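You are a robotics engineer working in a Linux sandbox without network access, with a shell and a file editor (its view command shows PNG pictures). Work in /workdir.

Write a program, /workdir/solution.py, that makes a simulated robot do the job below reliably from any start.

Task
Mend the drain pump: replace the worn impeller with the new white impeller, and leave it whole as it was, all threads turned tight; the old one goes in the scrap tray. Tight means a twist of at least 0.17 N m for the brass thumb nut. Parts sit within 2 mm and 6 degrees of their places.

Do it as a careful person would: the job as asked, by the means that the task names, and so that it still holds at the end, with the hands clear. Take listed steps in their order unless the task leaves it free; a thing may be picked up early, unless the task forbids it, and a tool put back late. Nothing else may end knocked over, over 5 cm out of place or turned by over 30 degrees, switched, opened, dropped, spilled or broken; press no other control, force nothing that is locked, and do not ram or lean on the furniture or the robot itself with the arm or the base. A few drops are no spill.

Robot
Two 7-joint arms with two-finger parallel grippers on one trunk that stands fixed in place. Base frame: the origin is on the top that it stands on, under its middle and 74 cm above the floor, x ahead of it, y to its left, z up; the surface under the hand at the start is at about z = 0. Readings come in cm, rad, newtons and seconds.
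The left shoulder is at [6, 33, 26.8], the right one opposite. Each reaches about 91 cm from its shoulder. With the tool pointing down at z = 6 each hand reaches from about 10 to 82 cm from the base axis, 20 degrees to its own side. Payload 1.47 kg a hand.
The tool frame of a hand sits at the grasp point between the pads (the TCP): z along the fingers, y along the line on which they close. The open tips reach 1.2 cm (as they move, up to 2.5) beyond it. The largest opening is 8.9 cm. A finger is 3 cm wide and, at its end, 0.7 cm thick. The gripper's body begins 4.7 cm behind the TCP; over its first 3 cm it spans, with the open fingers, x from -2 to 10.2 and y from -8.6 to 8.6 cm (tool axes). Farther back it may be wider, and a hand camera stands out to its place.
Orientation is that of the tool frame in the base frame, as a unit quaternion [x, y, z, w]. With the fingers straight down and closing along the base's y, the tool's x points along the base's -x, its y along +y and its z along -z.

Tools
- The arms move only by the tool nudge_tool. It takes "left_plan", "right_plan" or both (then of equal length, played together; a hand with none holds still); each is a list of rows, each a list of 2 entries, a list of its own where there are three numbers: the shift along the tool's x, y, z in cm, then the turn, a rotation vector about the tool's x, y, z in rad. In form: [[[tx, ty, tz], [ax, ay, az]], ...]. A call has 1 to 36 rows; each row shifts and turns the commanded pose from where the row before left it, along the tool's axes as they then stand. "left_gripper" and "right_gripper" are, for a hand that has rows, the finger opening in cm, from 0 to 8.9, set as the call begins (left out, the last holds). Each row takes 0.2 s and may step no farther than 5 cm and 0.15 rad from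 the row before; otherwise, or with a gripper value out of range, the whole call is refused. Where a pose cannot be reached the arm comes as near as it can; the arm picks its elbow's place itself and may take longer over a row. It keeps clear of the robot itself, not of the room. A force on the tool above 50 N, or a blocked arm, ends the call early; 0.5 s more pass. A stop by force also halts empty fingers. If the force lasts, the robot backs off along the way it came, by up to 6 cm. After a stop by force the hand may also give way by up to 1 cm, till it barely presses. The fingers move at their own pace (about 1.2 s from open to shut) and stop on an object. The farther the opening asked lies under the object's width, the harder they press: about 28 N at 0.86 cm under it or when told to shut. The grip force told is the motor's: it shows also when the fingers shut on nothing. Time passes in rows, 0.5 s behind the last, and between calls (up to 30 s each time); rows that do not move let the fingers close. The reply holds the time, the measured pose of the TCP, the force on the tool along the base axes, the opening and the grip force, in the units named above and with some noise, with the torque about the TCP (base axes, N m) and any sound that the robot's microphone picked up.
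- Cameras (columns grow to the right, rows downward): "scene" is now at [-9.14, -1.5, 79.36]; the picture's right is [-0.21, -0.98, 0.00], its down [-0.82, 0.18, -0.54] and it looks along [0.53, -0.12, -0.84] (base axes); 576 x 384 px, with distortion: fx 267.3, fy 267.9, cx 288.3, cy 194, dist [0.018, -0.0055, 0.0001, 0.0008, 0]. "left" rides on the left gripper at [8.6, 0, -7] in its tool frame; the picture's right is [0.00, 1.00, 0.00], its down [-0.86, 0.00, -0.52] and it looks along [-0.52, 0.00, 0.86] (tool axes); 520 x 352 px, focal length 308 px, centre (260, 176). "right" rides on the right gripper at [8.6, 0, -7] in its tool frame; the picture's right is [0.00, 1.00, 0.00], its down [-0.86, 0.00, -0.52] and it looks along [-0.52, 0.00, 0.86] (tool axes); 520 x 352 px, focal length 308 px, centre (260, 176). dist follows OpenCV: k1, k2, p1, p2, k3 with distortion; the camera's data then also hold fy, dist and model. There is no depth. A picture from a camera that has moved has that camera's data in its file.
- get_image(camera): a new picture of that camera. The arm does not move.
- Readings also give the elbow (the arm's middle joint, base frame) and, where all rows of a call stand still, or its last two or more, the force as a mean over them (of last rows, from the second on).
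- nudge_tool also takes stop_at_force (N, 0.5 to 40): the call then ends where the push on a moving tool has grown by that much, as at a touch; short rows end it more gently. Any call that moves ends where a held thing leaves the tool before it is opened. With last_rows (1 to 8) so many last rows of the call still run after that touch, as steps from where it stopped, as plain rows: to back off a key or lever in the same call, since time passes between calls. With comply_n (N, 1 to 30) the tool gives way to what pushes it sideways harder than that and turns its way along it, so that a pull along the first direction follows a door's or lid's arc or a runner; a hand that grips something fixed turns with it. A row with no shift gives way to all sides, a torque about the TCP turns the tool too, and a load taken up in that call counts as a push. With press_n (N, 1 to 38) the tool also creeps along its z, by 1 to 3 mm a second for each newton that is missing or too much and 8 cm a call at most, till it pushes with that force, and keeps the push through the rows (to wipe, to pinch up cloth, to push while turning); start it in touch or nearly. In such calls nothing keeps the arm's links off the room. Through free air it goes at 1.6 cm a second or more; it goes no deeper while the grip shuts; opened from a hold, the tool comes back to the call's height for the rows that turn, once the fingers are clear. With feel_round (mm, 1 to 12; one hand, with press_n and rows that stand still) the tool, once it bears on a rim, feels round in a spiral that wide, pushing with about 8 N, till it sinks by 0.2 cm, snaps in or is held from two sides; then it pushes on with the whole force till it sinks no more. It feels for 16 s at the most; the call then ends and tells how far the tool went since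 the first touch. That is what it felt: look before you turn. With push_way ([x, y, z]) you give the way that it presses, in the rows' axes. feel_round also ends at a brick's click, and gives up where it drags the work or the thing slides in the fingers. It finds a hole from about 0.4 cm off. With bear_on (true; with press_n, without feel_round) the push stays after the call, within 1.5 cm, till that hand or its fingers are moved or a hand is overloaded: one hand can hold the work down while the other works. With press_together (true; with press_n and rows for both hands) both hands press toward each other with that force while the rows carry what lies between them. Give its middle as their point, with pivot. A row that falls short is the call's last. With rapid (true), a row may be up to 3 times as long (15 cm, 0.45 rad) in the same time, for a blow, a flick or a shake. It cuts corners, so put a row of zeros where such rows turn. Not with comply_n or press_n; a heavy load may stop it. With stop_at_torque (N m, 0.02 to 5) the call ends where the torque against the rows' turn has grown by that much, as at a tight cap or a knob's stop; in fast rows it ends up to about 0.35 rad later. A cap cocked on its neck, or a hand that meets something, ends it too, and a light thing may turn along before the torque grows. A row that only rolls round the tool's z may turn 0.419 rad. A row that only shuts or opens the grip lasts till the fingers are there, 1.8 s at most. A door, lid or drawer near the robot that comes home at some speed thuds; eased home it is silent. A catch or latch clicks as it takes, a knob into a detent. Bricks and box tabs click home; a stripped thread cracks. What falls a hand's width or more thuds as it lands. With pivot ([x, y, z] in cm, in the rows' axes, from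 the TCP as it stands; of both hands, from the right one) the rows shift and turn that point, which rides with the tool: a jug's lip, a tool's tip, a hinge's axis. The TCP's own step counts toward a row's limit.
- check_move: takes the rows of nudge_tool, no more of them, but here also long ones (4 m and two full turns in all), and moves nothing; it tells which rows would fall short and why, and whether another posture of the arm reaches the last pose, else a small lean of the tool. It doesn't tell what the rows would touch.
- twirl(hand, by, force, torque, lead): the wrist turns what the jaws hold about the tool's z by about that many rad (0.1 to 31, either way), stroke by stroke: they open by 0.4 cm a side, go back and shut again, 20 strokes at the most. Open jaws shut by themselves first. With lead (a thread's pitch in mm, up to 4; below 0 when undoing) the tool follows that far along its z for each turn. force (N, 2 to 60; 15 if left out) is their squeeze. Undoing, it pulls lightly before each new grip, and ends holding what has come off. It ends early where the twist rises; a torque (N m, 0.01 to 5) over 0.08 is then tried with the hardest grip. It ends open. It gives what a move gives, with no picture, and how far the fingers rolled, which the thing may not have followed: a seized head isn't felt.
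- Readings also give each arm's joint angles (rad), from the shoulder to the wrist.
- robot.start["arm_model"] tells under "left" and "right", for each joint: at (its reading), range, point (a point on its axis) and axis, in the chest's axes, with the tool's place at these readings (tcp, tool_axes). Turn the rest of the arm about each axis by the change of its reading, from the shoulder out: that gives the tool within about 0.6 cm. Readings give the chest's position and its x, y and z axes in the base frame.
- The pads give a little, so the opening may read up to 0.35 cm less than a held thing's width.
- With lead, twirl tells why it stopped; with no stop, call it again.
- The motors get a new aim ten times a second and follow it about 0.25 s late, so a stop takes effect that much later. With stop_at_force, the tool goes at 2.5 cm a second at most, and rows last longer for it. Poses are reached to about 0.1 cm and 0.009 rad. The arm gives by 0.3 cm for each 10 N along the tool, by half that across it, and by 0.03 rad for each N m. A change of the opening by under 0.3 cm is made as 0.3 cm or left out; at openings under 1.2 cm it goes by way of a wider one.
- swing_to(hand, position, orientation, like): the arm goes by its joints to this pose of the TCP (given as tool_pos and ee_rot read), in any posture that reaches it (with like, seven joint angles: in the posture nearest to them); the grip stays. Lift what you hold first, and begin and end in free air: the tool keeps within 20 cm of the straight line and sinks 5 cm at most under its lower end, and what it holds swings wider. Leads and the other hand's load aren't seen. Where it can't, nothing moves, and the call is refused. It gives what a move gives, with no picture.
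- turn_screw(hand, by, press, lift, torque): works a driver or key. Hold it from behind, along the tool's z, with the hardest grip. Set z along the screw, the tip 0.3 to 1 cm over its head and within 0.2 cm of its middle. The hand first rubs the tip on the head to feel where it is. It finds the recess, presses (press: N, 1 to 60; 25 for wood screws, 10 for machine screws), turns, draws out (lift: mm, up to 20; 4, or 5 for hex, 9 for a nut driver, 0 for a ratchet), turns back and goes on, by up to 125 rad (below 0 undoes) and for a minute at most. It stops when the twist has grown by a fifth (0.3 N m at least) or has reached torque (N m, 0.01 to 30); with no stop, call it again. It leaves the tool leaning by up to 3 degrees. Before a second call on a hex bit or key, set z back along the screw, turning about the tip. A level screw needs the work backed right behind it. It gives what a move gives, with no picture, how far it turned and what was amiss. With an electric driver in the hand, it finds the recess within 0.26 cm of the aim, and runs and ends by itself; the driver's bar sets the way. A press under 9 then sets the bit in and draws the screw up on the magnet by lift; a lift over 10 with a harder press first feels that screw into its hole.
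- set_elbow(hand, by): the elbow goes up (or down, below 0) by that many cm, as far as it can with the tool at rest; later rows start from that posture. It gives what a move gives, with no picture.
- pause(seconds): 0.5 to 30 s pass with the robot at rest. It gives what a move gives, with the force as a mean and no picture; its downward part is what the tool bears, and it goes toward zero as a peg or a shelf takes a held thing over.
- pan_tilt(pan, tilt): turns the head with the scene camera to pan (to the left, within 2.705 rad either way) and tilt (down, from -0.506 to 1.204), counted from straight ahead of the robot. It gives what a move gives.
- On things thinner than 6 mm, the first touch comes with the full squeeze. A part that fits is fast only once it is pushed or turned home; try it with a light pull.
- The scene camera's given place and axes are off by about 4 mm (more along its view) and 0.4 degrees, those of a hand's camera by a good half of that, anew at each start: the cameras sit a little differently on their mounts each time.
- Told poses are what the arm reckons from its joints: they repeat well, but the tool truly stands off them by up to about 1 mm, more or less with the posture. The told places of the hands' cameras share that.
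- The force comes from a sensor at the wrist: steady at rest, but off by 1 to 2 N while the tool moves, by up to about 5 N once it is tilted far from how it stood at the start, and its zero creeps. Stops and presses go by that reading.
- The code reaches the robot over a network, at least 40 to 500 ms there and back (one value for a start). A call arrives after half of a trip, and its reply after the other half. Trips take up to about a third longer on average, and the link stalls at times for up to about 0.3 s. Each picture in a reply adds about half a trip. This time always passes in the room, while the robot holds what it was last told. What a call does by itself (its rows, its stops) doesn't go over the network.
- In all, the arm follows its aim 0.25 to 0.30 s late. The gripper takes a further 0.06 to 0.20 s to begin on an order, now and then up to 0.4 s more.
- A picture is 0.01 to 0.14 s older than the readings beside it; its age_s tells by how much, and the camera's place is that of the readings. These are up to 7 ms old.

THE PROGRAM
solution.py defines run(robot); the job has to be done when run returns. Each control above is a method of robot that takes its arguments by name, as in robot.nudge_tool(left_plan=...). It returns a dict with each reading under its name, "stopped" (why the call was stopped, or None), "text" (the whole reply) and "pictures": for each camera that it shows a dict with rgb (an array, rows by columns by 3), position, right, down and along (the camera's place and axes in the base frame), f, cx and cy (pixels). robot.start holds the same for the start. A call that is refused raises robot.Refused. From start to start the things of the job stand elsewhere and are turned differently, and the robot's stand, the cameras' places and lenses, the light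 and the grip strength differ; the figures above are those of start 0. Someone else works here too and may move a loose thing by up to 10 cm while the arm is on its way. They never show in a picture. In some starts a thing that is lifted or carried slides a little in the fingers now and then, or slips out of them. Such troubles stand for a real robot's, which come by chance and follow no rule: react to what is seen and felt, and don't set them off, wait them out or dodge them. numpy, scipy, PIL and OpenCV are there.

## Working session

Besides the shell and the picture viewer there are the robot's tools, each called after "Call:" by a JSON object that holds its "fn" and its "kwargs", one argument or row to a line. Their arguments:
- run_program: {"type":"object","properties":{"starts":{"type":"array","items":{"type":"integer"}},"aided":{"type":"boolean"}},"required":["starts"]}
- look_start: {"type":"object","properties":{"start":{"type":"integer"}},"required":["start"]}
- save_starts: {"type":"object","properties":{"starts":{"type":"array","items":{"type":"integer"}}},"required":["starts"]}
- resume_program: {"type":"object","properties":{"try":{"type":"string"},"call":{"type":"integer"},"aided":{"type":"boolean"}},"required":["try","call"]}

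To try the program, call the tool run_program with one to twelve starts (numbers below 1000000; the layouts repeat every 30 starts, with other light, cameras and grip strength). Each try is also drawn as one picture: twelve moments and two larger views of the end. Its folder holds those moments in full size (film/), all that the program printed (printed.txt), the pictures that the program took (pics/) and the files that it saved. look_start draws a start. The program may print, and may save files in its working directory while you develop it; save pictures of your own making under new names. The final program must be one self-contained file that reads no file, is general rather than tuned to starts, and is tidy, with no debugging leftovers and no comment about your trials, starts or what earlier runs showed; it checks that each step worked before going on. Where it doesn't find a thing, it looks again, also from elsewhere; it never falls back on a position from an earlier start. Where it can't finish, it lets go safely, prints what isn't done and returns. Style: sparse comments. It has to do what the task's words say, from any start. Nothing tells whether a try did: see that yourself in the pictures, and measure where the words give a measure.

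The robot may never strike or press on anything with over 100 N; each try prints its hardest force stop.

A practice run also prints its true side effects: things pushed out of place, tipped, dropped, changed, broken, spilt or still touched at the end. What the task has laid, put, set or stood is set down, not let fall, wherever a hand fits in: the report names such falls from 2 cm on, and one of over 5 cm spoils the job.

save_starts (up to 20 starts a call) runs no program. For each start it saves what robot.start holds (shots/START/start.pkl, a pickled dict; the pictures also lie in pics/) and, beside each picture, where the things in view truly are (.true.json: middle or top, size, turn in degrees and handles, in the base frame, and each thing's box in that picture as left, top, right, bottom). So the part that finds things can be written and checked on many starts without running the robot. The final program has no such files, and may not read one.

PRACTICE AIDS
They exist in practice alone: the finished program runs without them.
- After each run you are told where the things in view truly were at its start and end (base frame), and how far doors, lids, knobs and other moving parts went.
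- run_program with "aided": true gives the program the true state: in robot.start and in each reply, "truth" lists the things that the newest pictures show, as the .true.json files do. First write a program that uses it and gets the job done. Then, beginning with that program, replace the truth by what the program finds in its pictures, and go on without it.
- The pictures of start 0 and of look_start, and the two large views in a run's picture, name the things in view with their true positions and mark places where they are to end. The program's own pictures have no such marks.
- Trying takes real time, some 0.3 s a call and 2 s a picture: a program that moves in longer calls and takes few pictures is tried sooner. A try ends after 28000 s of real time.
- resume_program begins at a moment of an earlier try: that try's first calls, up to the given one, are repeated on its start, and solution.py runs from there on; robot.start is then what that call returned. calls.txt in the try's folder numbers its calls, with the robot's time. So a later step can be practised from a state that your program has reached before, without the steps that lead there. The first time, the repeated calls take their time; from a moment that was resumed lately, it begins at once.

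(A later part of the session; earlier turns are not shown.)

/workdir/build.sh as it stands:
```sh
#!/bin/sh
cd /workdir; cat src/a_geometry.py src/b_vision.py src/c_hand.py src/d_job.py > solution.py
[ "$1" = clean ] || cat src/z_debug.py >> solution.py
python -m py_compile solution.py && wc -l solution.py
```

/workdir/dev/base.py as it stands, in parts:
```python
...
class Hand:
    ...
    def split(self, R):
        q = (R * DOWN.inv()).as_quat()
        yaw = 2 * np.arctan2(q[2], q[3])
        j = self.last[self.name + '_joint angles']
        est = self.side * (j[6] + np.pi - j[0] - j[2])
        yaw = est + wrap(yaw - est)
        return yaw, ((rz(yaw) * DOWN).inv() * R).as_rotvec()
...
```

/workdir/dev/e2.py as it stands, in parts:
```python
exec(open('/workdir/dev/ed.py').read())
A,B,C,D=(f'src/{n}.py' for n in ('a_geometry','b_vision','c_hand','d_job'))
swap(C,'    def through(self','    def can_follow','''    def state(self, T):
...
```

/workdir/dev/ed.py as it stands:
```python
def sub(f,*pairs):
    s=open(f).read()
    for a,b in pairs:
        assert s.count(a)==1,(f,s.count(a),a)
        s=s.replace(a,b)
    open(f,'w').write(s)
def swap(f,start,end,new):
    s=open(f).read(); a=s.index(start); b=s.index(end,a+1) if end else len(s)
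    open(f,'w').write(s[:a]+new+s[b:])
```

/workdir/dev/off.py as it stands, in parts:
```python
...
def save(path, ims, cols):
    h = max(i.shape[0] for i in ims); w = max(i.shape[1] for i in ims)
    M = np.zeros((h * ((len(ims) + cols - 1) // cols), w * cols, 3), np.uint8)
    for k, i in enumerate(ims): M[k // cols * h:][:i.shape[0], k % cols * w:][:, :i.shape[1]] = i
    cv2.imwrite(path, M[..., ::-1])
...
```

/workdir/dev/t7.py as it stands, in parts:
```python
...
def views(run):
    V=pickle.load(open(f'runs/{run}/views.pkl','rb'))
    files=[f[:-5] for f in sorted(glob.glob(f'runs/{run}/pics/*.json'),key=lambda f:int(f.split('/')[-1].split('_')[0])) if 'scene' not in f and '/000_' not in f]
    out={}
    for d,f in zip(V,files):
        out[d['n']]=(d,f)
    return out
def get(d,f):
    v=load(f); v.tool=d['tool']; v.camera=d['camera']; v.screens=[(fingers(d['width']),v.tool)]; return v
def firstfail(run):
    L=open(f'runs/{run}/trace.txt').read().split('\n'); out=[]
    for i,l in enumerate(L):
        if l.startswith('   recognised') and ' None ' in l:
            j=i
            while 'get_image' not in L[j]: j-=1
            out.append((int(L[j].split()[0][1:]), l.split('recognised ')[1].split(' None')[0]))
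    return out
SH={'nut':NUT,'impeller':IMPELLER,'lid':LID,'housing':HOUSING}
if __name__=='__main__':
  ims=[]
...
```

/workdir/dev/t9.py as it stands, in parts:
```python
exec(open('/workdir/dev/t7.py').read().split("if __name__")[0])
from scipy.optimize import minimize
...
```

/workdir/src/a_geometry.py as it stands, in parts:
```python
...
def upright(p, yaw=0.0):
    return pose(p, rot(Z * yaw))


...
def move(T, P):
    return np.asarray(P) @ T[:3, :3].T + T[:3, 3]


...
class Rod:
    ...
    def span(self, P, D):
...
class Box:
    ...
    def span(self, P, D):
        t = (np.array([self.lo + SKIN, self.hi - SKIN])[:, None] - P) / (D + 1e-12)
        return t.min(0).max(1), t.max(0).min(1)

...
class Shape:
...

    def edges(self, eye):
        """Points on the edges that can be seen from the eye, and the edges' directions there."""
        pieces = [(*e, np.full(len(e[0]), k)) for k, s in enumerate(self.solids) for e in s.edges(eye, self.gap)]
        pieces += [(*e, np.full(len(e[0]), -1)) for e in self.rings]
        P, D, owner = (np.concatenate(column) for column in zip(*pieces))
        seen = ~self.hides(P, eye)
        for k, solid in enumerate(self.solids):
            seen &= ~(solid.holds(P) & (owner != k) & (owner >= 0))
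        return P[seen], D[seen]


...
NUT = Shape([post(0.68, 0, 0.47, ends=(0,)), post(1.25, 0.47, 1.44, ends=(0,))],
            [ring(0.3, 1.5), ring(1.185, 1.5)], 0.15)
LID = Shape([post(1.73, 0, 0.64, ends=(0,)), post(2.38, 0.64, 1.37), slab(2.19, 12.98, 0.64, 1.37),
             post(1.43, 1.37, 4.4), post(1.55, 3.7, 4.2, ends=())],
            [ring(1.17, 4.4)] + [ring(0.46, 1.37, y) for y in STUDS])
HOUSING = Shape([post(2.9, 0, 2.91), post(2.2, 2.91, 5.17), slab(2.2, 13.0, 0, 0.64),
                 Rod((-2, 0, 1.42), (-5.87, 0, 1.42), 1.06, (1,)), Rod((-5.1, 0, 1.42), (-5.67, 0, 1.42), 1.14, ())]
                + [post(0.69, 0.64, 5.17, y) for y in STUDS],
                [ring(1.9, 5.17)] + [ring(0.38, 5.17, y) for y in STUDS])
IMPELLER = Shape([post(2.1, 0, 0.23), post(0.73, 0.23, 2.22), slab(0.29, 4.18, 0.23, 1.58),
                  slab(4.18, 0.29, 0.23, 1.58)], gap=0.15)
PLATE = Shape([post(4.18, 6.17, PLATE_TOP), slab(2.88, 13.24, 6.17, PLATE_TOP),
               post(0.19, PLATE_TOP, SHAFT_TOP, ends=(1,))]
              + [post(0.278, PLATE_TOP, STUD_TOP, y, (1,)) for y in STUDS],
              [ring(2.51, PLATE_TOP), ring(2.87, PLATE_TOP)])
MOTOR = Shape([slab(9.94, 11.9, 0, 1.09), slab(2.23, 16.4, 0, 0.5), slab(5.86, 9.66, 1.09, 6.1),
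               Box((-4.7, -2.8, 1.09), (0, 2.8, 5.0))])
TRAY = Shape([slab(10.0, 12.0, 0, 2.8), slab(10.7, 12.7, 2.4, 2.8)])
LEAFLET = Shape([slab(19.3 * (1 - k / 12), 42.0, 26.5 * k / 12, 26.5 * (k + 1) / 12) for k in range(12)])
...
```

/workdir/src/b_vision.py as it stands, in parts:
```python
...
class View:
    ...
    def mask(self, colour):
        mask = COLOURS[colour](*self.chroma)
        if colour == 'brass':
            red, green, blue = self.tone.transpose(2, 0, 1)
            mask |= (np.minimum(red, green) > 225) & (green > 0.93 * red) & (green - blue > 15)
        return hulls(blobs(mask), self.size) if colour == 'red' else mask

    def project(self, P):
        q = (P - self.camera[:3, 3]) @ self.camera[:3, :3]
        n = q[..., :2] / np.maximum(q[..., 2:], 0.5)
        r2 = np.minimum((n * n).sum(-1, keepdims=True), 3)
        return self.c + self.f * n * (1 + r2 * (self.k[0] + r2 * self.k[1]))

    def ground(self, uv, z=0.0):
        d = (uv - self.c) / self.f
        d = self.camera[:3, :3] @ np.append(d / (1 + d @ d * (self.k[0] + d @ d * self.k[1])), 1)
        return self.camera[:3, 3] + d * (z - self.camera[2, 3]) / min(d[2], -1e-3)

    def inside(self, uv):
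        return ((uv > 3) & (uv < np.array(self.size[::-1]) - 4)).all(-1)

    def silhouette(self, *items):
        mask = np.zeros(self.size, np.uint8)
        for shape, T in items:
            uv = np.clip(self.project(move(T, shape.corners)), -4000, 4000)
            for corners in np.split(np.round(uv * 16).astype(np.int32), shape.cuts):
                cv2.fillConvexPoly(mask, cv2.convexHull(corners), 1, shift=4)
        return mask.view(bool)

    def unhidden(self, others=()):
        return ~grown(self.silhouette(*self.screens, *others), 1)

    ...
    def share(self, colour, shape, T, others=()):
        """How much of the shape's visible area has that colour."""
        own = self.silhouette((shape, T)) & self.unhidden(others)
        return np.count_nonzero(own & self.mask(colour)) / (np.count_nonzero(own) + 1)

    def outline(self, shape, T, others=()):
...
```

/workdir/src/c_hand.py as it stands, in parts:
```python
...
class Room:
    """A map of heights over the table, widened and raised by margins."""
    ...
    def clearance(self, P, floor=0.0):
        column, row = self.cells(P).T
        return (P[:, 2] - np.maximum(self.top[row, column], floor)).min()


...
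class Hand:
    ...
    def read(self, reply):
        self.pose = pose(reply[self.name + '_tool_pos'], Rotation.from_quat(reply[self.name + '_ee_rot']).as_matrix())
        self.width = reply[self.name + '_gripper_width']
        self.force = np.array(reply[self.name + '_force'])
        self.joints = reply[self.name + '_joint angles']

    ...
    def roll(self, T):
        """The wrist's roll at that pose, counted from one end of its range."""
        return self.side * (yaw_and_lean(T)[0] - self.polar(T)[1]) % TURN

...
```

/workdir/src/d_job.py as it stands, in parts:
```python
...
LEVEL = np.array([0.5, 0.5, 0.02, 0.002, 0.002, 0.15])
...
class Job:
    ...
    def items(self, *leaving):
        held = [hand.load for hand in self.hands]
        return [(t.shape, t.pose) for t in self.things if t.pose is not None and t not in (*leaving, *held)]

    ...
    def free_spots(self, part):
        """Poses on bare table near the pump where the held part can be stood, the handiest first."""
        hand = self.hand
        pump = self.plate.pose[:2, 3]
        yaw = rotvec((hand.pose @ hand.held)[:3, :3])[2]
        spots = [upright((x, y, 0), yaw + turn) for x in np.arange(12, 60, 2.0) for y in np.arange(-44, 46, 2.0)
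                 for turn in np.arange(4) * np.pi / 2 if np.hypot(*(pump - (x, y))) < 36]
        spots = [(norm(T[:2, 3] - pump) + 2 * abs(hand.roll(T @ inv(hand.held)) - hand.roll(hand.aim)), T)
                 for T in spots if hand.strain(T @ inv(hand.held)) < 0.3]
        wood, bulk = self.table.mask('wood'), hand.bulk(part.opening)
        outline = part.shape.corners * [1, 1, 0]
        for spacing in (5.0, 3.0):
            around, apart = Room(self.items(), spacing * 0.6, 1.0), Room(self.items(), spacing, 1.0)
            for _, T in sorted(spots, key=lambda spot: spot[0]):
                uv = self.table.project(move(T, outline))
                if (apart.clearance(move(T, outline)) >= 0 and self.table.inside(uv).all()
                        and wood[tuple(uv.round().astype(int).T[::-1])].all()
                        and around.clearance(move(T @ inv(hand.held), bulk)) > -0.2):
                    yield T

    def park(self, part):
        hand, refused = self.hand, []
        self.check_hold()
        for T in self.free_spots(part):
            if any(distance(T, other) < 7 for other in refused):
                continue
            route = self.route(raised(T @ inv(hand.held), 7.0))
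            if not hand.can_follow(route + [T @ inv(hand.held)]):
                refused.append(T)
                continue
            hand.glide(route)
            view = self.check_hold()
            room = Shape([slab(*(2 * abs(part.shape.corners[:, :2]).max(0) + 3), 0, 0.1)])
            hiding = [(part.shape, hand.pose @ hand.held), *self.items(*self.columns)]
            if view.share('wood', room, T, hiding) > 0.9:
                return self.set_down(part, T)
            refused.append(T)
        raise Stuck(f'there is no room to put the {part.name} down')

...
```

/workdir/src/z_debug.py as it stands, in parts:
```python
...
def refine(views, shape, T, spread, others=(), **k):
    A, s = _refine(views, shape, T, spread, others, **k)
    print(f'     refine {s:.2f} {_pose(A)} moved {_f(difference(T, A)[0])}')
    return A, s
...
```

Call:
{"fn": "run_program", "kwargs": {
  "starts": [0,2,3,4,7,9,15,18,22,6,8,10],
  "aided": true
}}

```text
start 0: the program ran to its end; ended at 692 s after 160 calls; force stops 0; side effects: none; picture: runs/025_start0/film.png
truly, at the start (base frame, cm): white impeller middle [52.2, 5.6, 1.2], turned 81.0 degrees; pump housing middle [35.3, -10.0, 9.4], turned -90.0 degrees; inlet lid middle [36.8, -10.0, 13.6], turned -90.0 degrees; brass thumb nut middle [36.8, -4.6, 13.5], turned -90.0 degrees; brass thumb nut middle [36.8, -15.4, 13.5], turned -90.0 degrees; scrap tray middle [32.1, -39.8, 1.4], turned -91.0 degrees; leaflet middle [61.3, -22.8, 13.3], turned -95.0 degrees
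truly, at the end (base frame, cm): white impeller middle [52.2, 5.6, 1.2], turned 81.0 degrees; pump housing middle [36.5, 10.0, 2.6], turned -90.0 degrees; inlet lid middle [38.0, -26.1, 2.2], turned 180.0 degrees; brass thumb nut middle [24.0, -10.0, 0.8], turned 101.0 degrees; brass thumb nut middle [23.9, -2.0, 0.8], turned 110.0 degrees; worn impeller middle [36.8, -10.0, 8.0], turned -90.0 degrees; scrap tray inside top [32.1, -39.8, 0.3], turned -91.0 degrees
Trying again: the first thumb nut cannot be made out on its seat.
Trying again: the worn impeller cannot be made out on its seat.
Trying again: the worn impeller cannot be made out on its seat.
Trying again: the worn impeller cannot be made out on its seat.
Trying again: the worn impeller cannot be made out on its seat.
Trying again: the worn impeller cannot be made out on its seat.
Trying again: the worn impeller cannot be made out on its seat.
Trying again: the worn impeller cannot be made out on its seat.
Trying again: the worn impeller cannot be made out on its seat.
Trying again: the worn impeller cannot be made out on its seat.
Trying again: the worn impeller cannot be made out on its seat.
Stopped: the step kept failing. Not done: put the worn impeller in the scrap tray; fit the white impeller; fit the housing; fit the lid; fit the first thumb nut; fit the second thumb nut.
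cpu 12

start 2: the program ran to its end; ended at 630 s after 187 calls; force stops 0; side effects: none; picture: runs/025_start2/film.png
truly, at the start (base frame, cm): white impeller middle [22.6, 33.6, 1.2], turned 84.0 degrees; pump housing middle [30.3, -10.0, 9.4], turned -90.0 degrees; inlet lid middle [31.8, -10.0, 13.6], turned -90.0 degrees; brass thumb nut middle [31.8, -4.6, 13.5], turned -90.0 degrees; brass thumb nut middle [31.8, -15.4, 13.5], turned -90.0 degrees; scrap tray inside top [26.3, -41.7, 0.3], turned -70.0 degrees; leaflet middle [53.0, -0.5, 13.3], turned -86.0 degrees; scrap tray middle [26.3, -41.7, 1.4], turned -70.0 degrees
truly, at the end (base frame, cm): white impeller middle [22.6, 33.6, 1.2], turned 84.0 degrees; pump housing middle [16.6, 8.3, 2.6], turned -97.0 degrees; inlet lid middle [32.0, -26.0, 2.2], turned 180.0 degrees; brass thumb nut middle [18.0, -6.0, 0.8], turned -21.0 degrees; brass thumb nut middle [28.0, 6.1, 0.8], turned 109.0 degrees; worn impeller middle [31.8, -10.0, 8.0], turned -90.0 degrees; scrap tray inside top [26.3, -41.7, 0.3], turned -70.0 degrees; scrap tray middle [26.3, -41.7, 1.4], turned -70.0 degrees
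Trying again: the housing slipped out of the fingers.
Trying again: the worn impeller cannot be made out on its seat.
Trying again: the worn impeller cannot be made out on its seat.
Trying again: the worn impeller cannot be made out on its seat.
Trying again: the worn impeller cannot be made out on its seat.
Trying again: the worn impeller cannot be made out on its seat.
Trying again: the worn impeller cannot be made out on its seat.
Trying again: the worn impeller cannot be made out on its seat.
Trying again: the worn impeller cannot be made out on its seat.
Trying again: the worn impeller cannot be made out on its seat.
Trying again: the worn impeller cannot be made out on its seat.
Stopped: the step kept failing. Not done: put the worn impeller in the scrap tray; fit the white impeller; fit the housing; fit the lid; fit the first thumb nut; fit the second thumb nut.
cpu 14

start 3: the program ran to its end; ended at 587 s after 148 calls; force stops 0; side effects: none; picture: runs/025_start3/film.png
truly, at the start (base frame, cm): white impeller middle [31.9, 24.1, 1.2], turned 70.0 degrees; pump housing middle [35.3, 5.0, 9.4], turned -90.0 degrees; inlet lid middle [36.8, 5.0, 13.6], turned -90.0 degrees; brass thumb nut middle [36.8, 10.4, 13.5], turned -90.0 degrees; brass thumb nut middle [36.8, -0.4, 13.5], turned -90.0 degrees; scrap tray inside top [26.2, -21.4, 0.3], turned -120.0 degrees; leaflet middle [60.3, 14.8, 13.3], turned -107.0 degrees; scrap tray middle [26.2, -21.4, 1.4], turned -120.0 degrees
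truly, at the end (base frame, cm): white impeller middle [31.9, 24.1, 1.2], turned 70.0 degrees; pump housing middle [42.6, 30.1, 2.6], turned -90.0 degrees; inlet lid middle [42.1, -10.0, 2.2], turned -180.0 degrees; brass thumb nut middle [22.0, 6.0, 0.8], turned 79.0 degrees; brass thumb nut middle [22.1, -3.9, 0.8], turned -120.0 degrees; worn impeller middle [36.8, 5.0, 8.0], turned -90.0 degrees; scrap tray inside top [26.2, -21.4, 0.3], turned -120.0 degrees
Trying again: the worn impeller cannot be made out on its seat.
Trying again: the worn impeller cannot be made out on its seat.
Trying again: the worn impeller cannot be made out on its seat.
Trying again: the worn impeller cannot be made out on its seat.
Trying again: the worn impeller cannot be made out on its seat.
Trying again: the worn impeller cannot be made out on its seat.
Trying again: the worn impeller cannot be made out on its seat.
Trying again: the worn impeller cannot be made out on its seat.
Trying again: the worn impeller cannot be made out on its seat.
Trying again: the worn impeller cannot be made out on its seat.
Stopped: the step kept failing. Not done: put the worn impeller in the scrap tray; fit the white impeller; fit the housing; fit the lid; fit the first thumb nut; fit the second thumb nut.
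cpu 11

start 4: the program ran to its end; ended at 745 s after 154 calls; force stops 0; side effects: none; picture: runs/025_start4/film.png
truly, at the start (base frame, cm): white impeller middle [30.7, 17.6, 1.2], turned 127.0 degrees; pump housing middle [30.3, 5.0, 9.4], turned -90.0 degrees; inlet lid middle [31.8, 5.0, 13.6], turned -90.0 degrees; brass thumb nut middle [31.8, 10.4, 13.5], turned -90.0 degrees; brass thumb nut middle [31.8, -0.4, 13.5], turned -90.0 degrees; scrap tray inside top [34.1, -25.3, 0.3], turned -112.0 degrees; scrap tray middle [34.1, -25.3, 1.4], turned -112.0 degrees; leaflet middle [63.1, 7.0, 13.3], turned -90.0 degrees
truly, at the end (base frame, cm): white impeller middle [30.7, 17.6, 1.2], turned 127.0 degrees; pump housing middle [40.0, -10.5, 2.6], turned 180.0 degrees; inlet lid middle [19.9, 16.0, 2.2], turned -90.0 degrees; brass thumb nut middle [41.9, 16.0, 0.8], turned 140.0 degrees; brass thumb nut middle [20.0, 0.0, 0.8], turned -160.0 degrees; worn impeller middle [31.8, 5.0, 8.0], turned -90.0 degrees; scrap tray inside top [34.1, -25.3, 0.3], turned -112.0 degrees
Trying again: the worn impeller cannot be made out on its seat.
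Trying again: the worn impeller cannot be made out on its seat.
Trying again: the worn impeller cannot be made out on its seat.
Trying again: the worn impeller cannot be made out on its seat.
Trying again: the worn impeller cannot be made out on its seat.
Trying again: the worn impeller cannot be made out on its seat.
Trying again: the worn impeller cannot be made out on its seat.
Trying again: the worn impeller cannot be made out on its seat.
Trying again: the worn impeller cannot be made out on its seat.
Trying again: the worn impeller cannot be made out on its seat.
Stopped: the step kept failing. Not done: put the worn impeller in the scrap tray; fit the white impeller; fit the housing; fit the lid; fit the first thumb nut; fit the second thumb nut.
cpu 10

start 7: the program ran to its end; ended at 669 s after 154 calls; force stops 0; side effects: none; picture: runs/025_start7/film.png
truly, at the start (base frame, cm): white impeller middle [41.1, -4.3, 1.2], turned -165.0 degrees; pump housing middle [30.3, -5.0, 9.4], turned -90.0 degrees; inlet lid middle [31.8, -5.0, 13.6], turned -90.0 degrees; brass thumb nut middle [31.8, 0.4, 13.5], turned -90.0 degrees; brass thumb nut middle [31.8, -10.4, 13.5], turned -90.0 degrees; scrap tray inside top [27.9, -26.9, 0.3], turned -76.0 degrees; scrap tray middle [27.9, -26.9, 1.4], turned -76.0 degrees
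truly, at the end (base frame, cm): white impeller middle [41.1, -4.3, 1.2], turned -165.0 degrees; pump housing middle [32.0, 22.5, 2.6], turned 0.0 degrees; inlet lid middle [38.0, 10.0, 2.2], turned 0.0 degrees; brass thumb nut middle [18.0, 2.0, 0.8], turned -70.0 degrees; brass thumb nut middle [20.0, -10.0, 0.8], turned 93.0 degrees; worn impeller middle [31.8, -5.0, 8.0], turned -90.0 degrees; scrap tray inside top [27.9, -26.9, 0.3], turned -76.0 degrees
Trying again: the worn impeller cannot be made out on its seat.
Trying again: the worn impeller cannot be made out on its seat.
Trying again: the worn impeller cannot be made out on its seat.
Trying again: the worn impeller cannot be made out on its seat.
Trying again: the worn impeller cannot be made out on its seat.
Trying again: the worn impeller cannot be made out on its seat.
Trying again: the worn impeller cannot be made out on its seat.
Trying again: the worn impeller cannot be made out on its seat.
Trying again: the worn impeller cannot be made out on its seat.
Trying again: the worn impeller cannot be made out on its seat.
Stopped: the step kept failing. Not done: put the worn impeller in the scrap tray; fit the white impeller; fit the housing; fit the lid; fit the first thumb nut; fit the second thumb nut.
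cpu 11

start 9: the program ran to its end; ended at 696 s after 163 calls; force stops 0; side effects: none; picture: runs/025_start9/film.png
truly, at the start (base frame, cm): white impeller middle [30.9, 15.8, 1.2], turned -106.0 degrees; pump housing middle [35.3, 0.0, 9.4], turned -90.0 degrees; inlet lid middle [36.8, 0.0, 13.6], turned -90.0 degrees; brass thumb nut middle [36.8, 5.4, 13.5], turned -90.0 degrees; brass thumb nut middle [36.8, -5.4, 13.5], turned -90.0 degrees; scrap tray inside top [30.0, -33.1, 0.3], turned -100.0 degrees; leaflet middle [56.4, 1.3, 13.3], turned -76.0 degrees
truly, at the end (base frame, cm): white impeller middle [30.9, 15.8, 1.2], turned -106.0 degrees; pump housing middle [36.1, 26.5, 2.6], turned 0.0 degrees; inlet lid middle [20.0, -12.1, 2.2], turned -90.0 degrees; brass thumb nut middle [22.0, 2.0, 0.8], turned 79.0 degrees; brass thumb nut middle [30.0, -14.0, 0.8], turned 91.0 degrees; worn impeller middle [36.8, 0.0, 8.0], turned -90.0 degrees; scrap tray inside top [30.0, -33.1, 0.3], turned -100.0 degrees
Trying again: the worn impeller cannot be made out on its seat.
Trying again: the worn impeller cannot be made out on its seat.
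Trying again: the worn impeller cannot be made out on its seat.
Trying again: the worn impeller cannot be made out on its seat.
Trying again: the worn impeller cannot be made out on its seat.
Trying again: the worn impeller cannot be made out on its seat.
Trying again: the worn impeller cannot be made out on its seat.
Trying again: the worn impeller cannot be made out on its seat.
Trying again: the worn impeller cannot be made out on its seat.
Trying again: the worn impeller cannot be made out on its seat.
Stopped: the step kept failing. Not done: put the worn impeller in the scrap tray; fit the white impeller; fit the housing; fit the lid; fit the first thumb nut; fit the second thumb nut.
cpu 11

start 15: the program ran to its end; ended at 579 s after 106 calls; force stops 0; side effects: dp housing is still touched; picture: runs/025_start15/film.png
truly, at the start (base frame, cm): white impeller middle [11.9, 14.3, 1.2], turned -126.0 degrees; pump housing middle [20.3, 0.0, 9.4], turned -90.0 degrees; inlet lid middle [21.8, 0.0, 13.6], turned -90.0 degrees; brass thumb nut middle [21.8, 5.4, 13.5], turned -90.0 degrees; brass thumb nut middle [21.8, -5.4, 13.5], turned -90.0 degrees; scrap tray inside top [32.4, -30.9, 0.3], turned -115.0 degrees; leaflet middle [45.7, 0.0, 13.3], turned -88.0 degrees; scrap tray middle [32.4, -30.9, 1.4], turned -115.0 degrees
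truly, at the end (base frame, cm): white impeller middle [11.9, 14.3, 1.2], turned -126.0 degrees; pump housing middle [20.3, 0.1, 18.1], turned -90.0 degrees; inlet lid middle [24.0, 26.0, 2.2], turned -180.0 degrees; brass thumb nut middle [22.0, 16.1, 0.8], turned 79.0 degrees; brass thumb nut middle [28.0, -16.0, 0.8], turned 91.0 degrees; worn impeller middle [21.8, 0.0, 8.0], turned -90.0 degrees; scrap tray inside top [32.4, -30.9, 0.3], turned -115.0 degrees; leaflet middle [45.7, 0.0, 13.3], turned -88.0 degrees; scrap tray middle [32.4, -30.9, 1.4], turned -115.0 degrees
Stopped: there is no room to put the housing down. Not done: take off the housing; put the worn impeller in the scrap tray; fit the white impeller; fit the housing; fit the lid; fit the first thumb nu
The arm could not withdraw: there is no room to put the housing down.
cpu 10

start 18: the program ran to its end; ended at 734 s after 172 calls; force stops 0; side effects: none; picture: runs/025_start18/film.png
truly, at the start (base frame, cm): white impeller middle [21.6, 13.3, 1.2], turned 48.0 degrees; pump housing middle [30.3, 5.0, 9.4], turned -90.0 degrees; inlet lid middle [31.8, 5.0, 13.6], turned -90.0 degrees; brass thumb nut middle [31.8, 10.4, 13.5], turned -90.0 degrees; brass thumb nut middle [31.8, -0.4, 13.5], turned -90.0 degrees; scrap tray inside top [24.0, -23.7, 0.3], turned -80.0 degrees; leaflet middle [53.5, 14.1, 13.3], turned -99.0 degrees
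truly, at the end (base frame, cm): white impeller middle [21.6, 13.3, 1.2], turned 48.0 degrees; pump housing middle [39.5, -15.9, 2.6], turned 90.0 degrees; inlet lid middle [22.0, -9.9, 2.2], turned -180.0 degrees; brass thumb nut middle [18.0, -2.0, 0.8], turned -156.0 degrees; brass thumb nut middle [28.0, 22.0, 0.8], turned -57.0 degrees; worn impeller middle [31.8, 5.0, 8.0], turned -90.0 degrees; scrap tray inside top [24.0, -23.7, 0.3], turned -80.0 degrees
Trying again: the first thumb nut has moved.
Trying again: the worn impeller cannot be made out on its seat.
Trying again: the worn impeller cannot be made out on its seat.
Trying again: the worn impeller cannot be made out on its seat.
Trying again: the worn impeller cannot be made out on its seat.
Trying again: the worn impeller cannot be made out on its seat.
Trying again: the worn impeller cannot be made out on its seat.
Trying again: the worn impeller cannot be made out on its seat.
Trying again: the worn impeller cannot be made out on its seat.
Trying again: the worn impeller cannot be made out on its seat.
Trying again: the worn impeller cannot be made out on its seat.
Stopped: the step kept failing. Not done: put the worn impeller in the scrap tray; fit the white impeller; fit the housing; fit the lid; fit the first thumb nut; fit the second thumb nut.
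cpu 12

start 22: the program ran to its end; ended at 582 s after 148 calls; force stops 0; side effects: none; picture: runs/025_start22/film.png
truly, at the start (base frame, cm): white impeller middle [30.3, 0.3, 1.2], turned -138.0 degrees; pump housing middle [35.3, -10.0, 9.4], turned -90.0 degrees; inlet lid middle [36.8, -10.0, 13.6], turned -90.0 degrees; brass thumb nut middle [36.8, -4.6, 13.5], turned -90.0 degrees; brass thumb nut middle [36.8, -15.4, 13.5], turned -90.0 degrees; scrap tray inside top [31.7, -34.3, 0.3], turned -77.0 degrees; leaflet middle [56.1, 2.5, 13.3], turned -76.0 degrees; scrap tray middle [31.7, -34.3, 1.4], turned -77.0 degrees
truly, at the end (base frame, cm): white impeller middle [30.3, 0.3, 1.2], turned -138.0 degrees; pump housing middle [20.5, 8.1, 2.6], turned -90.0 degrees; inlet lid middle [48.0, -28.0, 2.2], turned -180.0 degrees; brass thumb nut middle [24.0, -5.9, 0.8], turned -31.0 degrees; brass thumb nut middle [34.0, 8.0, 0.8], turned 149.0 degrees; worn impeller middle [36.8, -10.0, 8.0], turned -90.0 degrees; scrap tray inside top [31.7, -34.3, 0.3], turned -77.0 degrees
Trying again: the worn impeller cannot be made out on its seat.
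Trying again: the worn impeller cannot be made out on its seat.
Trying again: the worn impeller cannot be made out on its seat.
Trying again: the worn impeller cannot be made out on its seat.
Trying again: the worn impeller cannot be made out on its seat.
Trying again: the worn impeller cannot be made out on its seat.
Trying again: the worn impeller cannot be made out on its seat.
Trying again: the worn impeller cannot be made out on its seat.
Trying again: the worn impeller cannot be made out on its seat.
Trying again: the worn impeller cannot be made out on its seat.
Stopped: the step kept failing. Not done: put the worn impeller in the scrap tray; fit the white impeller; fit the housing; fit the lid; fit the first thumb nut; fit the second thumb nut.
cpu 11

start 6: the program ran to its end; ended at 646 s after 179 calls; force stops 0; side effects: none; picture: runs/025_start6/film.png
truly, at the start (base frame, cm): white impeller middle [25.5, 17.6, 1.2], turned 148.0 degrees; pump housing middle [25.3, -5.0, 9.4], turned -90.0 degrees; inlet lid middle [26.8, -5.0, 13.6], turned -90.0 degrees; brass thumb nut middle [26.8, 0.4, 13.5], turned -90.0 degrees; brass thumb nut middle [26.8, -10.4, 13.5], turned -90.0 degrees; scrap tray inside top [34.2, -32.9, 0.3], turned -73.0 degrees; leaflet middle [52.5, 0.5, 13.3], turned -78.0 degrees
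truly, at the end (base frame, cm): white impeller middle [25.5, 17.6, 1.2], turned 148.0 degrees; pump housing middle [32.0, 27.4, 2.6], turned 180.0 degrees; inlet lid middle [14.0, 6.0, 2.2], turned -90.0 degrees; brass thumb nut middle [14.1, -8.0, 0.8], turned 180.0 degrees; brass thumb nut middle [16.0, -16.0, 0.8], turned -141.0 degrees; worn impeller middle [26.8, -5.0, 8.0], turned -90.0 degrees; scrap tray inside top [34.2, -32.9, 0.3], turned -73.0 degrees
Trying again: the first thumb nut cannot be made out on its seat.
Trying again: the first thumb nut cannot be made out on its seat.
Trying again: the first thumb nut cannot be made out on its seat.
Trying again: the worn impeller cannot be made out on its seat.
Trying again: the worn impeller cannot be made out on its seat.
Trying again: the worn impeller cannot be made out on its seat.
Trying again: the worn impeller cannot be made out on its seat.
Trying again: the worn impeller cannot be made out on its seat.
Trying again: the worn impeller cannot be made out on its seat.
Trying again: the worn impeller cannot be made out on its seat.
Trying again: the worn impeller cannot be made out on its seat.
Trying again: the worn impeller cannot be made out on its seat.
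Trying again: the worn impeller cannot be made out on its seat.
Stopped: the step kept failing. Not done: put the worn impeller in the scrap tray; fit the white impeller; fit the housing; fit the lid; fit the first thumb nut; fit the second thumb nut.
cpu 12

start 8: the program ran to its end; ended at 615 s after 168 calls; force stops 0; side effects: none; picture: runs/025_start8/film.png
truly, at the start (base frame, cm): white impeller middle [36.5, 28.8, 1.2], turned -18.0 degrees; pump housing middle [35.3, 0.0, 9.4], turned -90.0 degrees; inlet lid middle [36.8, 0.0, 13.6], turned -90.0 degrees; brass thumb nut middle [36.8, 5.4, 13.5], turned -90.0 degrees; brass thumb nut middle [36.8, -5.4, 13.5], turned -90.0 degrees; scrap tray inside top [26.7, -25.0, 0.3], turned -69.0 degrees; scrap tray middle [26.7, -25.0, 1.4], turned -69.0 degrees; leaflet middle [62.2, 0.0, 13.3], turned -77.0 degrees
truly, at the end (base frame, cm): white impeller middle [36.5, 28.8, 1.2], turned -18.0 degrees; pump housing middle [22.0, -10.6, 2.6], turned 180.0 degrees; inlet lid middle [43.9, -18.0, 2.2], turned -90.0 degrees; brass thumb nut middle [22.1, 2.0, 0.8], turned -58.0 degrees; brass thumb nut middle [23.9, 10.0, 0.8], turned -30.0 degrees; worn impeller middle [36.8, 0.0, 8.0], turned -90.0 degrees; scrap tray inside top [26.7, -25.0, 0.3], turned -69.0 degrees
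Trying again: the first thumb nut cannot be made out on its seat.
Trying again: the first thumb nut cannot be made out on its seat.
Trying again: the second thumb nut cannot be made out on its seat.
Trying again: the second thumb nut cannot be made out on its seat.
Trying again: the worn impeller cannot be made out on its seat.
Trying again: the worn impeller cannot be made out on its seat.
Trying again: the worn impeller cannot be made out on its seat.
Trying again: the worn impeller cannot be made out on its seat.
Trying again: the worn impeller cannot be made out on its seat.
Trying again: the worn impeller cannot be made out on its seat.
Trying again: the worn impeller cannot be made out on its seat.
Trying again: the worn impeller cannot be made out on its seat.
Trying again: the worn impeller cannot be made out on its seat.
Trying again: the worn impeller cannot be made out on its seat.
Stopped: the step kept failing. Not done: put the worn impeller in the scrap tray; fit the white impeller; fit the housing; fit the lid; fit the first thumb nut; fit the second thumb nut.
cpu 12

start 10: the program ran to its end; ended at 618 s after 162 calls; force stops 0; side effects: none; picture: runs/025_start10/film.png
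truly, at the start (base frame, cm): white impeller middle [27.3, 13.8, 1.2], turned 155.0 degrees; pump housing middle [35.3, 5.0, 9.4], turned -90.0 degrees; inlet lid middle [36.8, 5.0, 13.6], turned -90.0 degrees; brass thumb nut middle [36.8, 10.4, 13.5], turned -90.0 degrees; brass thumb nut middle [36.8, -0.4, 13.5], turned -90.0 degrees; scrap tray inside top [26.7, -25.4, 0.3], turned -82.0 degrees; scrap tray middle [26.7, -25.4, 1.4], turned -82.0 degrees; leaflet middle [63.4, -1.3, 13.3], turned -103.0 degrees
truly, at the end (base frame, cm): white impeller middle [27.3, 13.8, 1.2], turned 155.0 degrees; pump housing middle [14.5, 14.2, 2.6], turned -93.0 degrees; inlet lid middle [41.9, 20.1, 2.2], turned -180.0 degrees; brass thumb nut middle [22.1, 2.0, 0.8], turned 110.0 degrees; brass thumb nut middle [34.0, -10.0, 0.8], turned -114.0 degrees; worn impeller middle [36.8, 5.0, 8.0], turned -90.0 degrees; scrap tray inside top [26.7, -25.4, 0.3], turned -82.0 degrees
Trying again: the worn impeller cannot be made out on its seat.
Trying again: the worn impeller cannot be made out on its seat.
Trying again: the worn impeller cannot be made out on its seat.
Trying again: the worn impeller cannot be made out on its seat.
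Trying again: the worn impeller cannot be made out on its seat.
Trying again: the worn impeller cannot be made out on its seat.
Trying again: the worn impeller cannot be made out on its seat.
Trying again: the worn impeller cannot be made out on its seat.
Trying again: the worn impeller cannot be made out on its seat.
Trying again: the worn impeller cannot be made out on its seat.
Stopped: the step kept failing. Not done: put the worn impeller in the scrap tray; fit the white impeller; fit the housing; fit the lid; fit the first thumb nut; fit the second thumb nut.
cpu 12
```

```bash
cd /workdir; grep -n -B14 -A26 "AFTER SLIP" runs/025_start2/trace.txt | cut -c1-300; echo; grep -n -B8 -m1 "^!!" runs/025_start18/trace.txt | cut -c1-260
```

```text
197-#110 get_image {'camera': 'right'}
198-     refine 0.60 [31.75, -10.08, 15.49] yaw -0.0 tilt 0.3 moved [-0.0, 0.01, 0.0]
199-     refine 0.61 [31.75, -10.08, 15.51] yaw -0.0 tilt 0.4 moved [-0.0, 0.01, 0.02]
200-     refine 0.61 [31.75, -10.08, 15.51] yaw -0.0 tilt 0.4 moved [-0.0, 0.01, 0.02]
201-   held [-0.05, 0.01, 5.99] [0.005, 0.007, -3.138] [31.75, -10.08, 15.49] yaw -0.0 tilt 0.3 [([30.3, -10.0, 18.1], -90.0, 0, [15.5, 20.7])]
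202-#112 nudge r n9  t537 p[18.01, 8.01, 12.83] y3.14 l[0.0, -0.0] F[0.2, 0.0, 0.0] w4.41 g27.4 j7 1.285 
203-#113 get_image {'camera': 'right'}
204-     refine 0.66 [17.95, 8.02, 6.84] yaw -0.0 tilt 0.4 moved [-0.0, 0.0, 0.0]
205-     refine 0.66 [17.95, 8.02, 6.85] yaw -0.0 tilt 0.5 moved [-0.0, 0.0, 0.01]
206-     refine 0.66 [17.95, 8.02, 6.85] yaw -0.0 tilt 0.5 moved [-0.0, 0.0, -0.03]
207-   held [-0.05, 0.01, 5.99] [0.009, 0.007, -3.138] [17.95, 8.02, 6.84] yaw -0.0 tilt 0.4 [([16.5, 8.0, 9.5], -90.0, 0, [6.9, 12.1])]
208-== set_down housing
209-#114 nudge r n3  t539 p[18.03, 7.88, 7.05] y3.14 l[0.0, 0.01] F[0.4, -0.5, 0.4] w3.31 g0.5 j7 1.239 stopped in row 3 (right hand): the held thing left the tool; the commanded pose is now the measured one
210-#115 get_image {'camera': 'right'}
211:   AFTER SLIP [('white impeller', [22.6, 33.6, 1.2], 0), ('pump housing', [19.8, 8.1, 2.6], 0), ('inlet lid', [32.0, -26.0, 2.2], 0), ('brass thumb nut', [18.0, -6.0, 0.8], 0), ('brass thumb nut', [28.0, 6.1, 0.8], 0), ('scrap tray inside', None, None), ('leaflet', [53.0, -0.5, 13.3], 0)]
212-!! set_down: the housing slipped out of the fingers [([19.8, 8.1, 2.6], -97.0, 0, [0.0, 5.2])]
213-Trying again: the housing slipped out of the fingers.
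214-#116 nudge r n1 {'right_gripper': 4.51} t541 p[18.04, 7.9, 7.07] y3.14 l[0.0, 0.01] F[0.2, -0.3, 0.6] w4.47 g0.1 j7 1.239 
215-#117 nudge r n7 {'stop_at_force': 15} t544 p[18.07, 7.92, 13.08] y3.14 l[0.0, 0.01] F[0.1, -0.1, 0.3] w4.47 g0.1 j7 1.297 
216-== fetch housing
217-== approach housing
218-#119 nudge r n1 {'right_gripper': 5.6000000000000005} t545 p[18.02, 7.92, 13.06] y3.14 l[-0.01, -0.0] F[0.4, 0.0, 0.5] w5.57 g0.1 j7 1.288 
219-#120 get_image {'camera': 'right'}
220-   sightings housing ['[5.48, 29.31, 0.0] yaw -86.6 tilt 0.0', '[5.35, 29.38, 0.0] yaw -85.5 tilt 0.0', '[21.76, 7.89, 0.0] yaw -6.9 tilt 0.0']
221-     refine 0.26 [5.61, 29.28, -0.0] yaw -85.2 tilt 0.0 moved [0.14, -0.04, -0.0]
222-     refine 0.25 [5.62, 29.28, -0.0] yaw -84.5 tilt 0.0 moved [0.27, -0.11, -0.0]
223-     refine 0.64 [21.76, 7.89, 0.0] yaw -7.0 tilt 0.0 moved [-0.0, 0.01, 0.0]
224-     refine 0.64 [21.76, 7.89, 0.0] yaw -7.0 tilt 0.0 moved [-0.0, 0.01, 0.0]
225-   recognised housing [21.76, 7.89, 0.0] yaw -7.0 tilt 0.0 [([20.3, 8.1, 2.6], -97.0, 0, [0.0, 5.2])]
226-#122 nudge r n2 {'right_gripper': 5.6000000000000005} t547 p[21.76, 7.88, 12.02] y3.02 l[-0.0, 0.0] F[0.2, -0.6, 0.3] w5.57 g0.0 j7 1.307 
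227-#123 get_image {'camera': 'right'}
228-   sightings housing ['[21.66, 7.84, 0.0] yaw -6.9 tilt 0.0', '[21.66, 7.84, 0.0] yaw -6.9 tilt 0.0']
229-     refine 0.69 [21.71, 7.87, -0.0] yaw -7.0 tilt 0.0 moved [0.05, 0.04, -0.0]
230-     refine 0.69 [21.71, 7.87, -0.0] yaw -7.0 tilt 0.0 moved [0.05, 0.04, -0.0]
231-   recognised housing [21.71, 7.87, -0.0] yaw -7.0 tilt 0.0 [([20.3, 8.1, 2.6], -97.0, 0, [0.0, 5.2])]
232-#124 nudge r n2  t548 p[21.72, 7.86, 9.04] y3.02 l[-0.0, -0.0] F[0.0, -0.2, 0.7] w5.57 g0.0 j7 1.269 
233-#125 nudge r n8 {'stop_at_force': 6} t550 p[21.75, 7.9, 6.01] y3.02 l[-0.0, -0.0] F[0.4, -0.3, 0.3] w5.57 g0.0 j7 1.234 
234-#126 get_image {'camera': 'right'}
235-   sightings housing ['[21.69, 7.87, 0.0] yaw -6.9 tilt 0.0', '[21.69, 7.87, 0.0] yaw -6.9 tilt 0.0']
236-     refine 0.62 [21.71, 7.9, -0.01] yaw -6.8 tilt 0.1 moved [0.03, 0.02, -0.01]
237-     refine 0.62 [21.71, 7.9, -0.01] yaw -6.8 tilt 0.1 moved [0.03, 0.02, -0.01]

31-#18 get_image {'camera': 'right'}
32-     refine 0.60 [31.8, 10.39, 12.8] yaw 0.0 tilt 0.0 moved [0.0, -0.06, 0.0]
33-   recognised first thumb nut [31.8, 10.39, 12.8] yaw 0.0 tilt 0.0 [([31.8, 10.4, 13.5], -90.0, 0, [12.8, 14.3]), ([31.8, -0.4, 13.5], -90.0, 0, [12.8, 14.3])]
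34-#19 nudge r n2  t42 p[31.71, 10.34, 18.64] y-0.79 l[0.0, 0.0] F[-0.2, -0.4, -0.2] w3.69 g0.0 j7 -1.292 
35-#20 nudge r n8 {'stop_at_force': 6} t44 p[31.78, 10.34, 15.61] y-0.79 l[0.0, -0.0] F[0.1, 0.1, 0.0] w3.69 g0.1 j7 -1.283 
36-#21 get_image {'camera': 'right'}
37-     refine 0.65 [31.76, 10.43, 12.81] yaw 0.0 tilt 0.0 moved [-0.04, 0.04, 0.0]
38-   recognised first thumb nut None [([31.8, 10.4, 13.5], -90.0, 0, [12.8, 14.3]), ([31.8, -0.4, 13.5], -90.0, 0, [12.8, 14.3])]
39:!! fetch: the first thumb nut has moved [([31.8, 10.4, 13.5], -90.0, 0, [12.8, 14.3]), ([31.8, -0.4, 13.5], -90.0, 0, [12.8, 14.3])]
```

```bash
cd /workdir && for f in runs/025_start*/trace.txt runs/022_start*/trace.txt; do grep -H "^   held" $f | python3 -c "
import sys,re
prev=None
for l in sys.stdin:
    m=re.findall(r'\[([-\d., ]+)\]',l); p=eval(m[0]); r=eval(m[1])
    if abs(p[0])>0.25 or abs(r[0])>0.06 or abs(r[1])>0.06: print(l[:170].strip())
"; done | head -40
```

```text
runs/022_start1/trace.txt:   held [-0.06, -0.01, 3.42] [0.073, 0.066, 1.569] [35.93, -38.38, 9.51] yaw -56.4 tilt 5.0 [([36.0, -38.4, 10.9], -146.0, 0, [9.7, 12.0])]
runs/022_start1/trace.txt:   held [-0.06, -0.01, 3.42] [0.073, 0.066, 1.569] [37.2, -38.22, 10.34] yaw -56.5 tilt 0.1 [([37.3, -38.2, 11.7], -147.0, 5, [10.3, 13.0])]
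runs/022_start1/trace.txt:   held [-0.05, -0.01, 3.42] [0.072, 0.066, 1.571] [35.88, -38.11, 10.35] yaw -56.9 tilt 0.1 [([36.0, -38.0, 11.7], -147.0, 5, [10.4, 13.0])]
runs/022_start1/trace.txt:   held [0.03, -0.0, 3.9] [0.063, 0.056, 1.566] [35.89, -38.25, 1.03] yaw -57.2 tilt 0.8 [([36.0, -38.2, 2.3], -147.0, 4, [1.0, 3.6])]
```

```bash
cd /workdir && cat > dev/e3.py <<'EOF'
exec(open('/workdir/dev/ed.py').read())
A,B,C,D=(f'src/{n}.py' for n in ('a_geometry','b_vision','c_hand','d_job'))
sub(A,('''    def edges(self, eye):
        """Points on''','''    def depth(self, eye, D):
        spans = [solid.span(eye[None], D) for solid in self.solids]
        return np.min([np.where(t1 > np.maximum(t0, 0), t0, 999) for t0, t1 in spans], 0)

    def edges(self, eye):
        """Points on'''))
sub(B,('''    def ground(self, uv, z=0.0):
        d = (uv - self.c) / self.f
        d = self.camera[:3, :3] @ np.append(d / (1 + d @ d * (self.k[0] + d @ d * self.k[1])), 1)
''','''    def rays(self, uv):
        d = (uv - self.c) / self.f
        r2 = (d * d).sum(-1, keepdims=True)
        return np.concatenate([d / (1 + r2 * (self.k[0] + r2 * self.k[1])), r2 * 0 + 1], -1) @ self.camera[:3, :3].T

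    def ground(self, uv, z=0.0):
        d = self.rays(uv)
'''),
('''        own = self.silhouette((shape, T)) & self.unhidden(others)
        return np.count_nonzero(own & self.mask(colour)) / (np.count_nonzero(own) + 1)
''','''        row, column = np.nonzero(self.silhouette((shape, T)) & self.unhidden())
        row, column = row[::len(row) // 1500 + 1], column[::len(row) // 1500 + 1]
        D = self.rays(np.c_[column, row])
        depths = [s.depth(move(inv(S), self.camera[:3, 3]), D @ S[:3, :3]) for s, S in ((shape, T), *others)]
        seen = np.argmin(depths, 0) == 0
        return np.count_nonzero(self.mask(colour)[row, column][seen]) / (np.count_nonzero(seen) + 1)
'''))
swap(D,"        spots = [upright((x, y, 0), yaw + turn)","    def park",'''        spots = [upright((x, y, 0), yaw + turn) for x in np.arange(10, 66, 2.0) for y in np.arange(-50, 52, 2.0)
                 for turn in np.arange(4) * np.pi / 2]
        spots.sort(key=lambda T: norm(T[:2, 3] - pump) + 2 * abs(hand.roll(T @ inv(hand.held)) - hand.roll(hand.aim)))
        wood, bulk = self.table.mask('wood'), hand.bulk(part.opening)
        outline = part.shape.corners * [1, 1, 0]
        for spacing, strain in ((5.0, 0.3), (3.5, 0.6), (2.0, 0.9)):
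            around, apart = Room(self.items(), spacing * 0.5, 1.0), Room(self.items(), spacing, 1.0)
            for T in spots:
                uv = self.table.project(move(T, outline))
                if (apart.clearance(move(T, outline)) >= 0 and hand.strain(T @ inv(hand.held)) < strain
                        and self.table.inside(uv).all() and wood[tuple(uv.round().astype(int).T[::-1])].all()
                        and around.clearance(move(T @ inv(hand.held), bulk)) > -0.2):
                    yield T

''')
EOF
python3 dev/e3.py && ./build.sh && cat > dev/t11.py <<'EOF'
exec(open('/workdir/dev/t7.py').read().split("if __name__")[0])
import collections
COL={'thumb':'brass','lid':'blue','housing':'pale','worn':'brown','white':'pale'}
SHP={'thumb':NUT,'lid':LID,'housing':HOUSING,'worn':IMPELLER,'white':IMPELLER,'pump':PLATE,'motor':MOTOR,'tray':TRAY,'leaflet':LEAFLET}
def shp(n): return next((s for k,s in SHP.items() if k in n),None)
res=collections.defaultdict(list)
for run in sorted(glob.glob('runs/022_start*')+glob.glob('runs/025_start*')):
    run=run[5:]; W=views(run); L=open(f'runs/{run}/trace.txt').read().split('\n'); seen=set()
    for i,l in enumerate(L):
        if l.startswith('   recognised'):
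            j=i
            while 'get_image' not in L[j]: j-=1
            n=int(L[j].split()[0][1:]); name=re.match(r'   recognised (.*?) (None|\[)',l).group(1); d,f=W[n]
            T=d['things'][name]; key=(name,np.round(d['tool'][:3],0).tobytes())
            if T is None or key in seen: continue
            seen.add(key); v=get(d,f)
            others=[(shp(k),A) for k,A in d['things'].items() if k!=name and A is not None and shp(k)]
            T,s=refine([v],shp(name),T,LEVEL,others); col=next(c for k,c in COL.items() if k in name)
            res[name.replace('first ','').replace('second ',''),T[2,3]>3].append((round(v.share(col,shp(name),T,others),2),round(s,2),run,n))
for k,r in res.items(): print(k,len(r),'share',sorted(r)[:4],'\n      score',sorted(r,key=lambda x:x[1])[:4])
EOF
python3 dev/t11.py | sed 's/np.float64//g'
```

```text
1295 solution.py
('white impeller', np.False_) 32 share [((0.86), (0.23), '022_start22', 15), ((0.86), (0.26), '025_start18', 15), ((0.89), (0.25), '025_start22', 15), ((0.89), (0.26), '022_start27', 25)] 
      score [((0.86), (0.23), '022_start22', 15), ((0.89), (0.25), '025_start22', 15), ((0.89), (0.26), '022_start27', 25), ((0.86), (0.26), '025_start18', 15)]
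('thumb nut', np.True_) 94 share [((0.16), (0.67), '025_start6', 26), ((0.17), (0.82), '025_start8', 52), ((0.2), (0.68), '025_start6', 21), ((0.21), (0.82), '025_start8', 57)] 
      score [((0.88), (0.55), '022_start0', 44), ((0.84), (0.55), '025_start0', 51), ((0.9), (0.58), '022_start0', 18), ((0.89), (0.59), '022_start18', 43)]
('lid', np.True_) 38 share [((0.82), (0.76), '022_start18', 67), ((0.83), (0.76), '025_start3', 66), ((0.85), (0.67), '022_start18', 70), ((0.85), (0.75), '025_start2', 86)] 
      score [((0.91), (0.63), '025_start18', 81), ((0.9), (0.64), '025_start18', 84), ((0.88), (0.66), '022_start7', 70), ((0.85), (0.67), '022_start18', 70)]
('housing', np.True_) 38 share [((0.87), (0.62), '025_start7', 93), ((0.88), (0.65), '025_start4', 93), ((0.89), (0.57), '025_start18', 102), ((0.89), (0.58), '025_start10', 100)] 
      score [((0.9), (0.54), '025_start0', 99), ((0.91), (0.55), '022_start7', 87), ((0.89), (0.57), '025_start18', 102), ((0.9), (0.58), '022_start0', 88)]
('worn impeller', np.True_) 100 share [((0.74), (0.68), '025_start18', 126), ((0.75), (0.63), '025_start7', 108), ((0.75), (0.68), '025_start7', 148), ((0.75), (0.7), '025_start18', 131)] 
      score [((0.86), (0.43), '022_start7', 104), ((0.87), (0.44), '022_start7', 128), ((0.85), (0.47), '022_start7', 136), ((0.9), (0.51), '022_start0', 105)]
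('housing', np.False_) 11 share [((0.24), (0.1), '025_start2', 120), ((0.89), (0.6), '022_start7', 174), ((0.9), (0.58), '022_start1', 152), ((0.9), (0.6), '022_start1', 149)] 
      score [((0.24), (0.1), '025_start2', 120), ((0.91), (0.55), '022_start7', 177), ((0.9), (0.58), '022_start1', 152), ((0.9), (0.6), '022_start1', 149)]
('lid', np.False_) 10 share [((0.0), (0.02), '022_start5', 164), ((0.63), (0.09), '022_start5', 169), ((0.78), (0.69), '022_start7', 193), ((0.78), (0.79), '022_start7', 190)] 
      score [((0.0), (0.02), '022_start5', 164), ((0.63), (0.09), '022_start5', 169), ((0.78), (0.69), '022_start7', 193), ((0.92), (0.72), '022_start1', 168)]
('thumb nut', np.False_) 20 share [((0.0), (0.01), '022_start7', 250), ((0.0), (0.06), '022_start7', 245), ((0.31), (0.7), '022_start5', 193), ((0.63), (0.74), '022_start5', 188)] 
      score [((0.0), (0.01), '022_start7', 250), ((0.0), (0.06), '022_start7', 245), ((0.95), (0.61), '022_start7', 206), ((0.96), (0.67), '022_start1', 216)]
```

```bash
cd /workdir && cat > dev/t12.py <<'EOF'
exec(open('/workdir/dev/t7.py').read().split("if __name__")[0])
ims=[];ms=[]
for run,n,name in (('025_start6',26,'first'),('025_start8',52,'second'),('022_start5',193,'first'),('022_start5',188,'first'),('022_start3',18,'first'),('025_start0',19,'first'),('022_start7',254,'second'),('022_start7',258,'second')):
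    W=views(run); n=min(W,key=lambda k:abs(k-n)); d,f=W[n]; v=get(d,f); T=d['things'][name+' thumb nut']
    c=tuple(map(float,v.project(move(T,Z*1.4))*2)); own=v.silhouette((NUT,T))
    print(run,n,np.percentile(v.tone[own],[25,50,75],axis=0).round().tolist(), 'wood',np.median(v.tone[v.mask('wood')],0).round())
    ims.append(cv2.getRectSubPix(cv2.resize(np.ascontiguousarray(v.rgb),None,fx=2,fy=2),(230,230),c))
    ms.append(cv2.getRectSubPix(cv2.resize(np.dstack([v.mask('brass')*255]*3).astype(np.uint8),None,fx=2,fy=2),(230,230),c))
save('v/a.png',ims+ms,8)
EOF
python3 dev/t12.py
```

```text
025_start6 26 [[197.0, 170.0, 138.0], [234.0, 228.0, 219.0], [236.0, 230.0, 223.0]] wood [199. 143.  88.]
025_start8 52 [[190.0, 175.0, 127.0], [253.0, 253.0, 249.0], [254.0, 254.0, 254.0]] wood [204. 173. 118.]
022_start5 193 [[208.0, 184.0, 128.0], [254.0, 254.0, 247.0], [255.0, 255.0, 255.0]] wood [224. 176. 112.]
022_start5 188 [[203.0, 176.0, 116.0], [254.0, 254.0, 221.0], [255.0, 255.0, 240.0]] wood [209. 165. 105.]
022_start3 18 [[201.0, 172.0, 140.0], [254.0, 252.0, 231.0], [255.0, 255.0, 237.0]] wood [217. 156.  97.]
025_start0 19 [[146.0, 98.0, 32.0], [167.0, 121.0, 38.0], [191.0, 140.0, 46.0]] wood [183. 137.  84.]
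022_start7 254 [[172.0, 122.0, 41.0], [192.0, 138.0, 44.0], [197.0, 142.0, 48.0]] wood [210. 159.  99.]
022_start7 258 [[216.0, 167.0, 70.0], [251.0, 207.0, 81.0], [254.0, 223.0, 96.0]] wood [228. 173. 110.]
```

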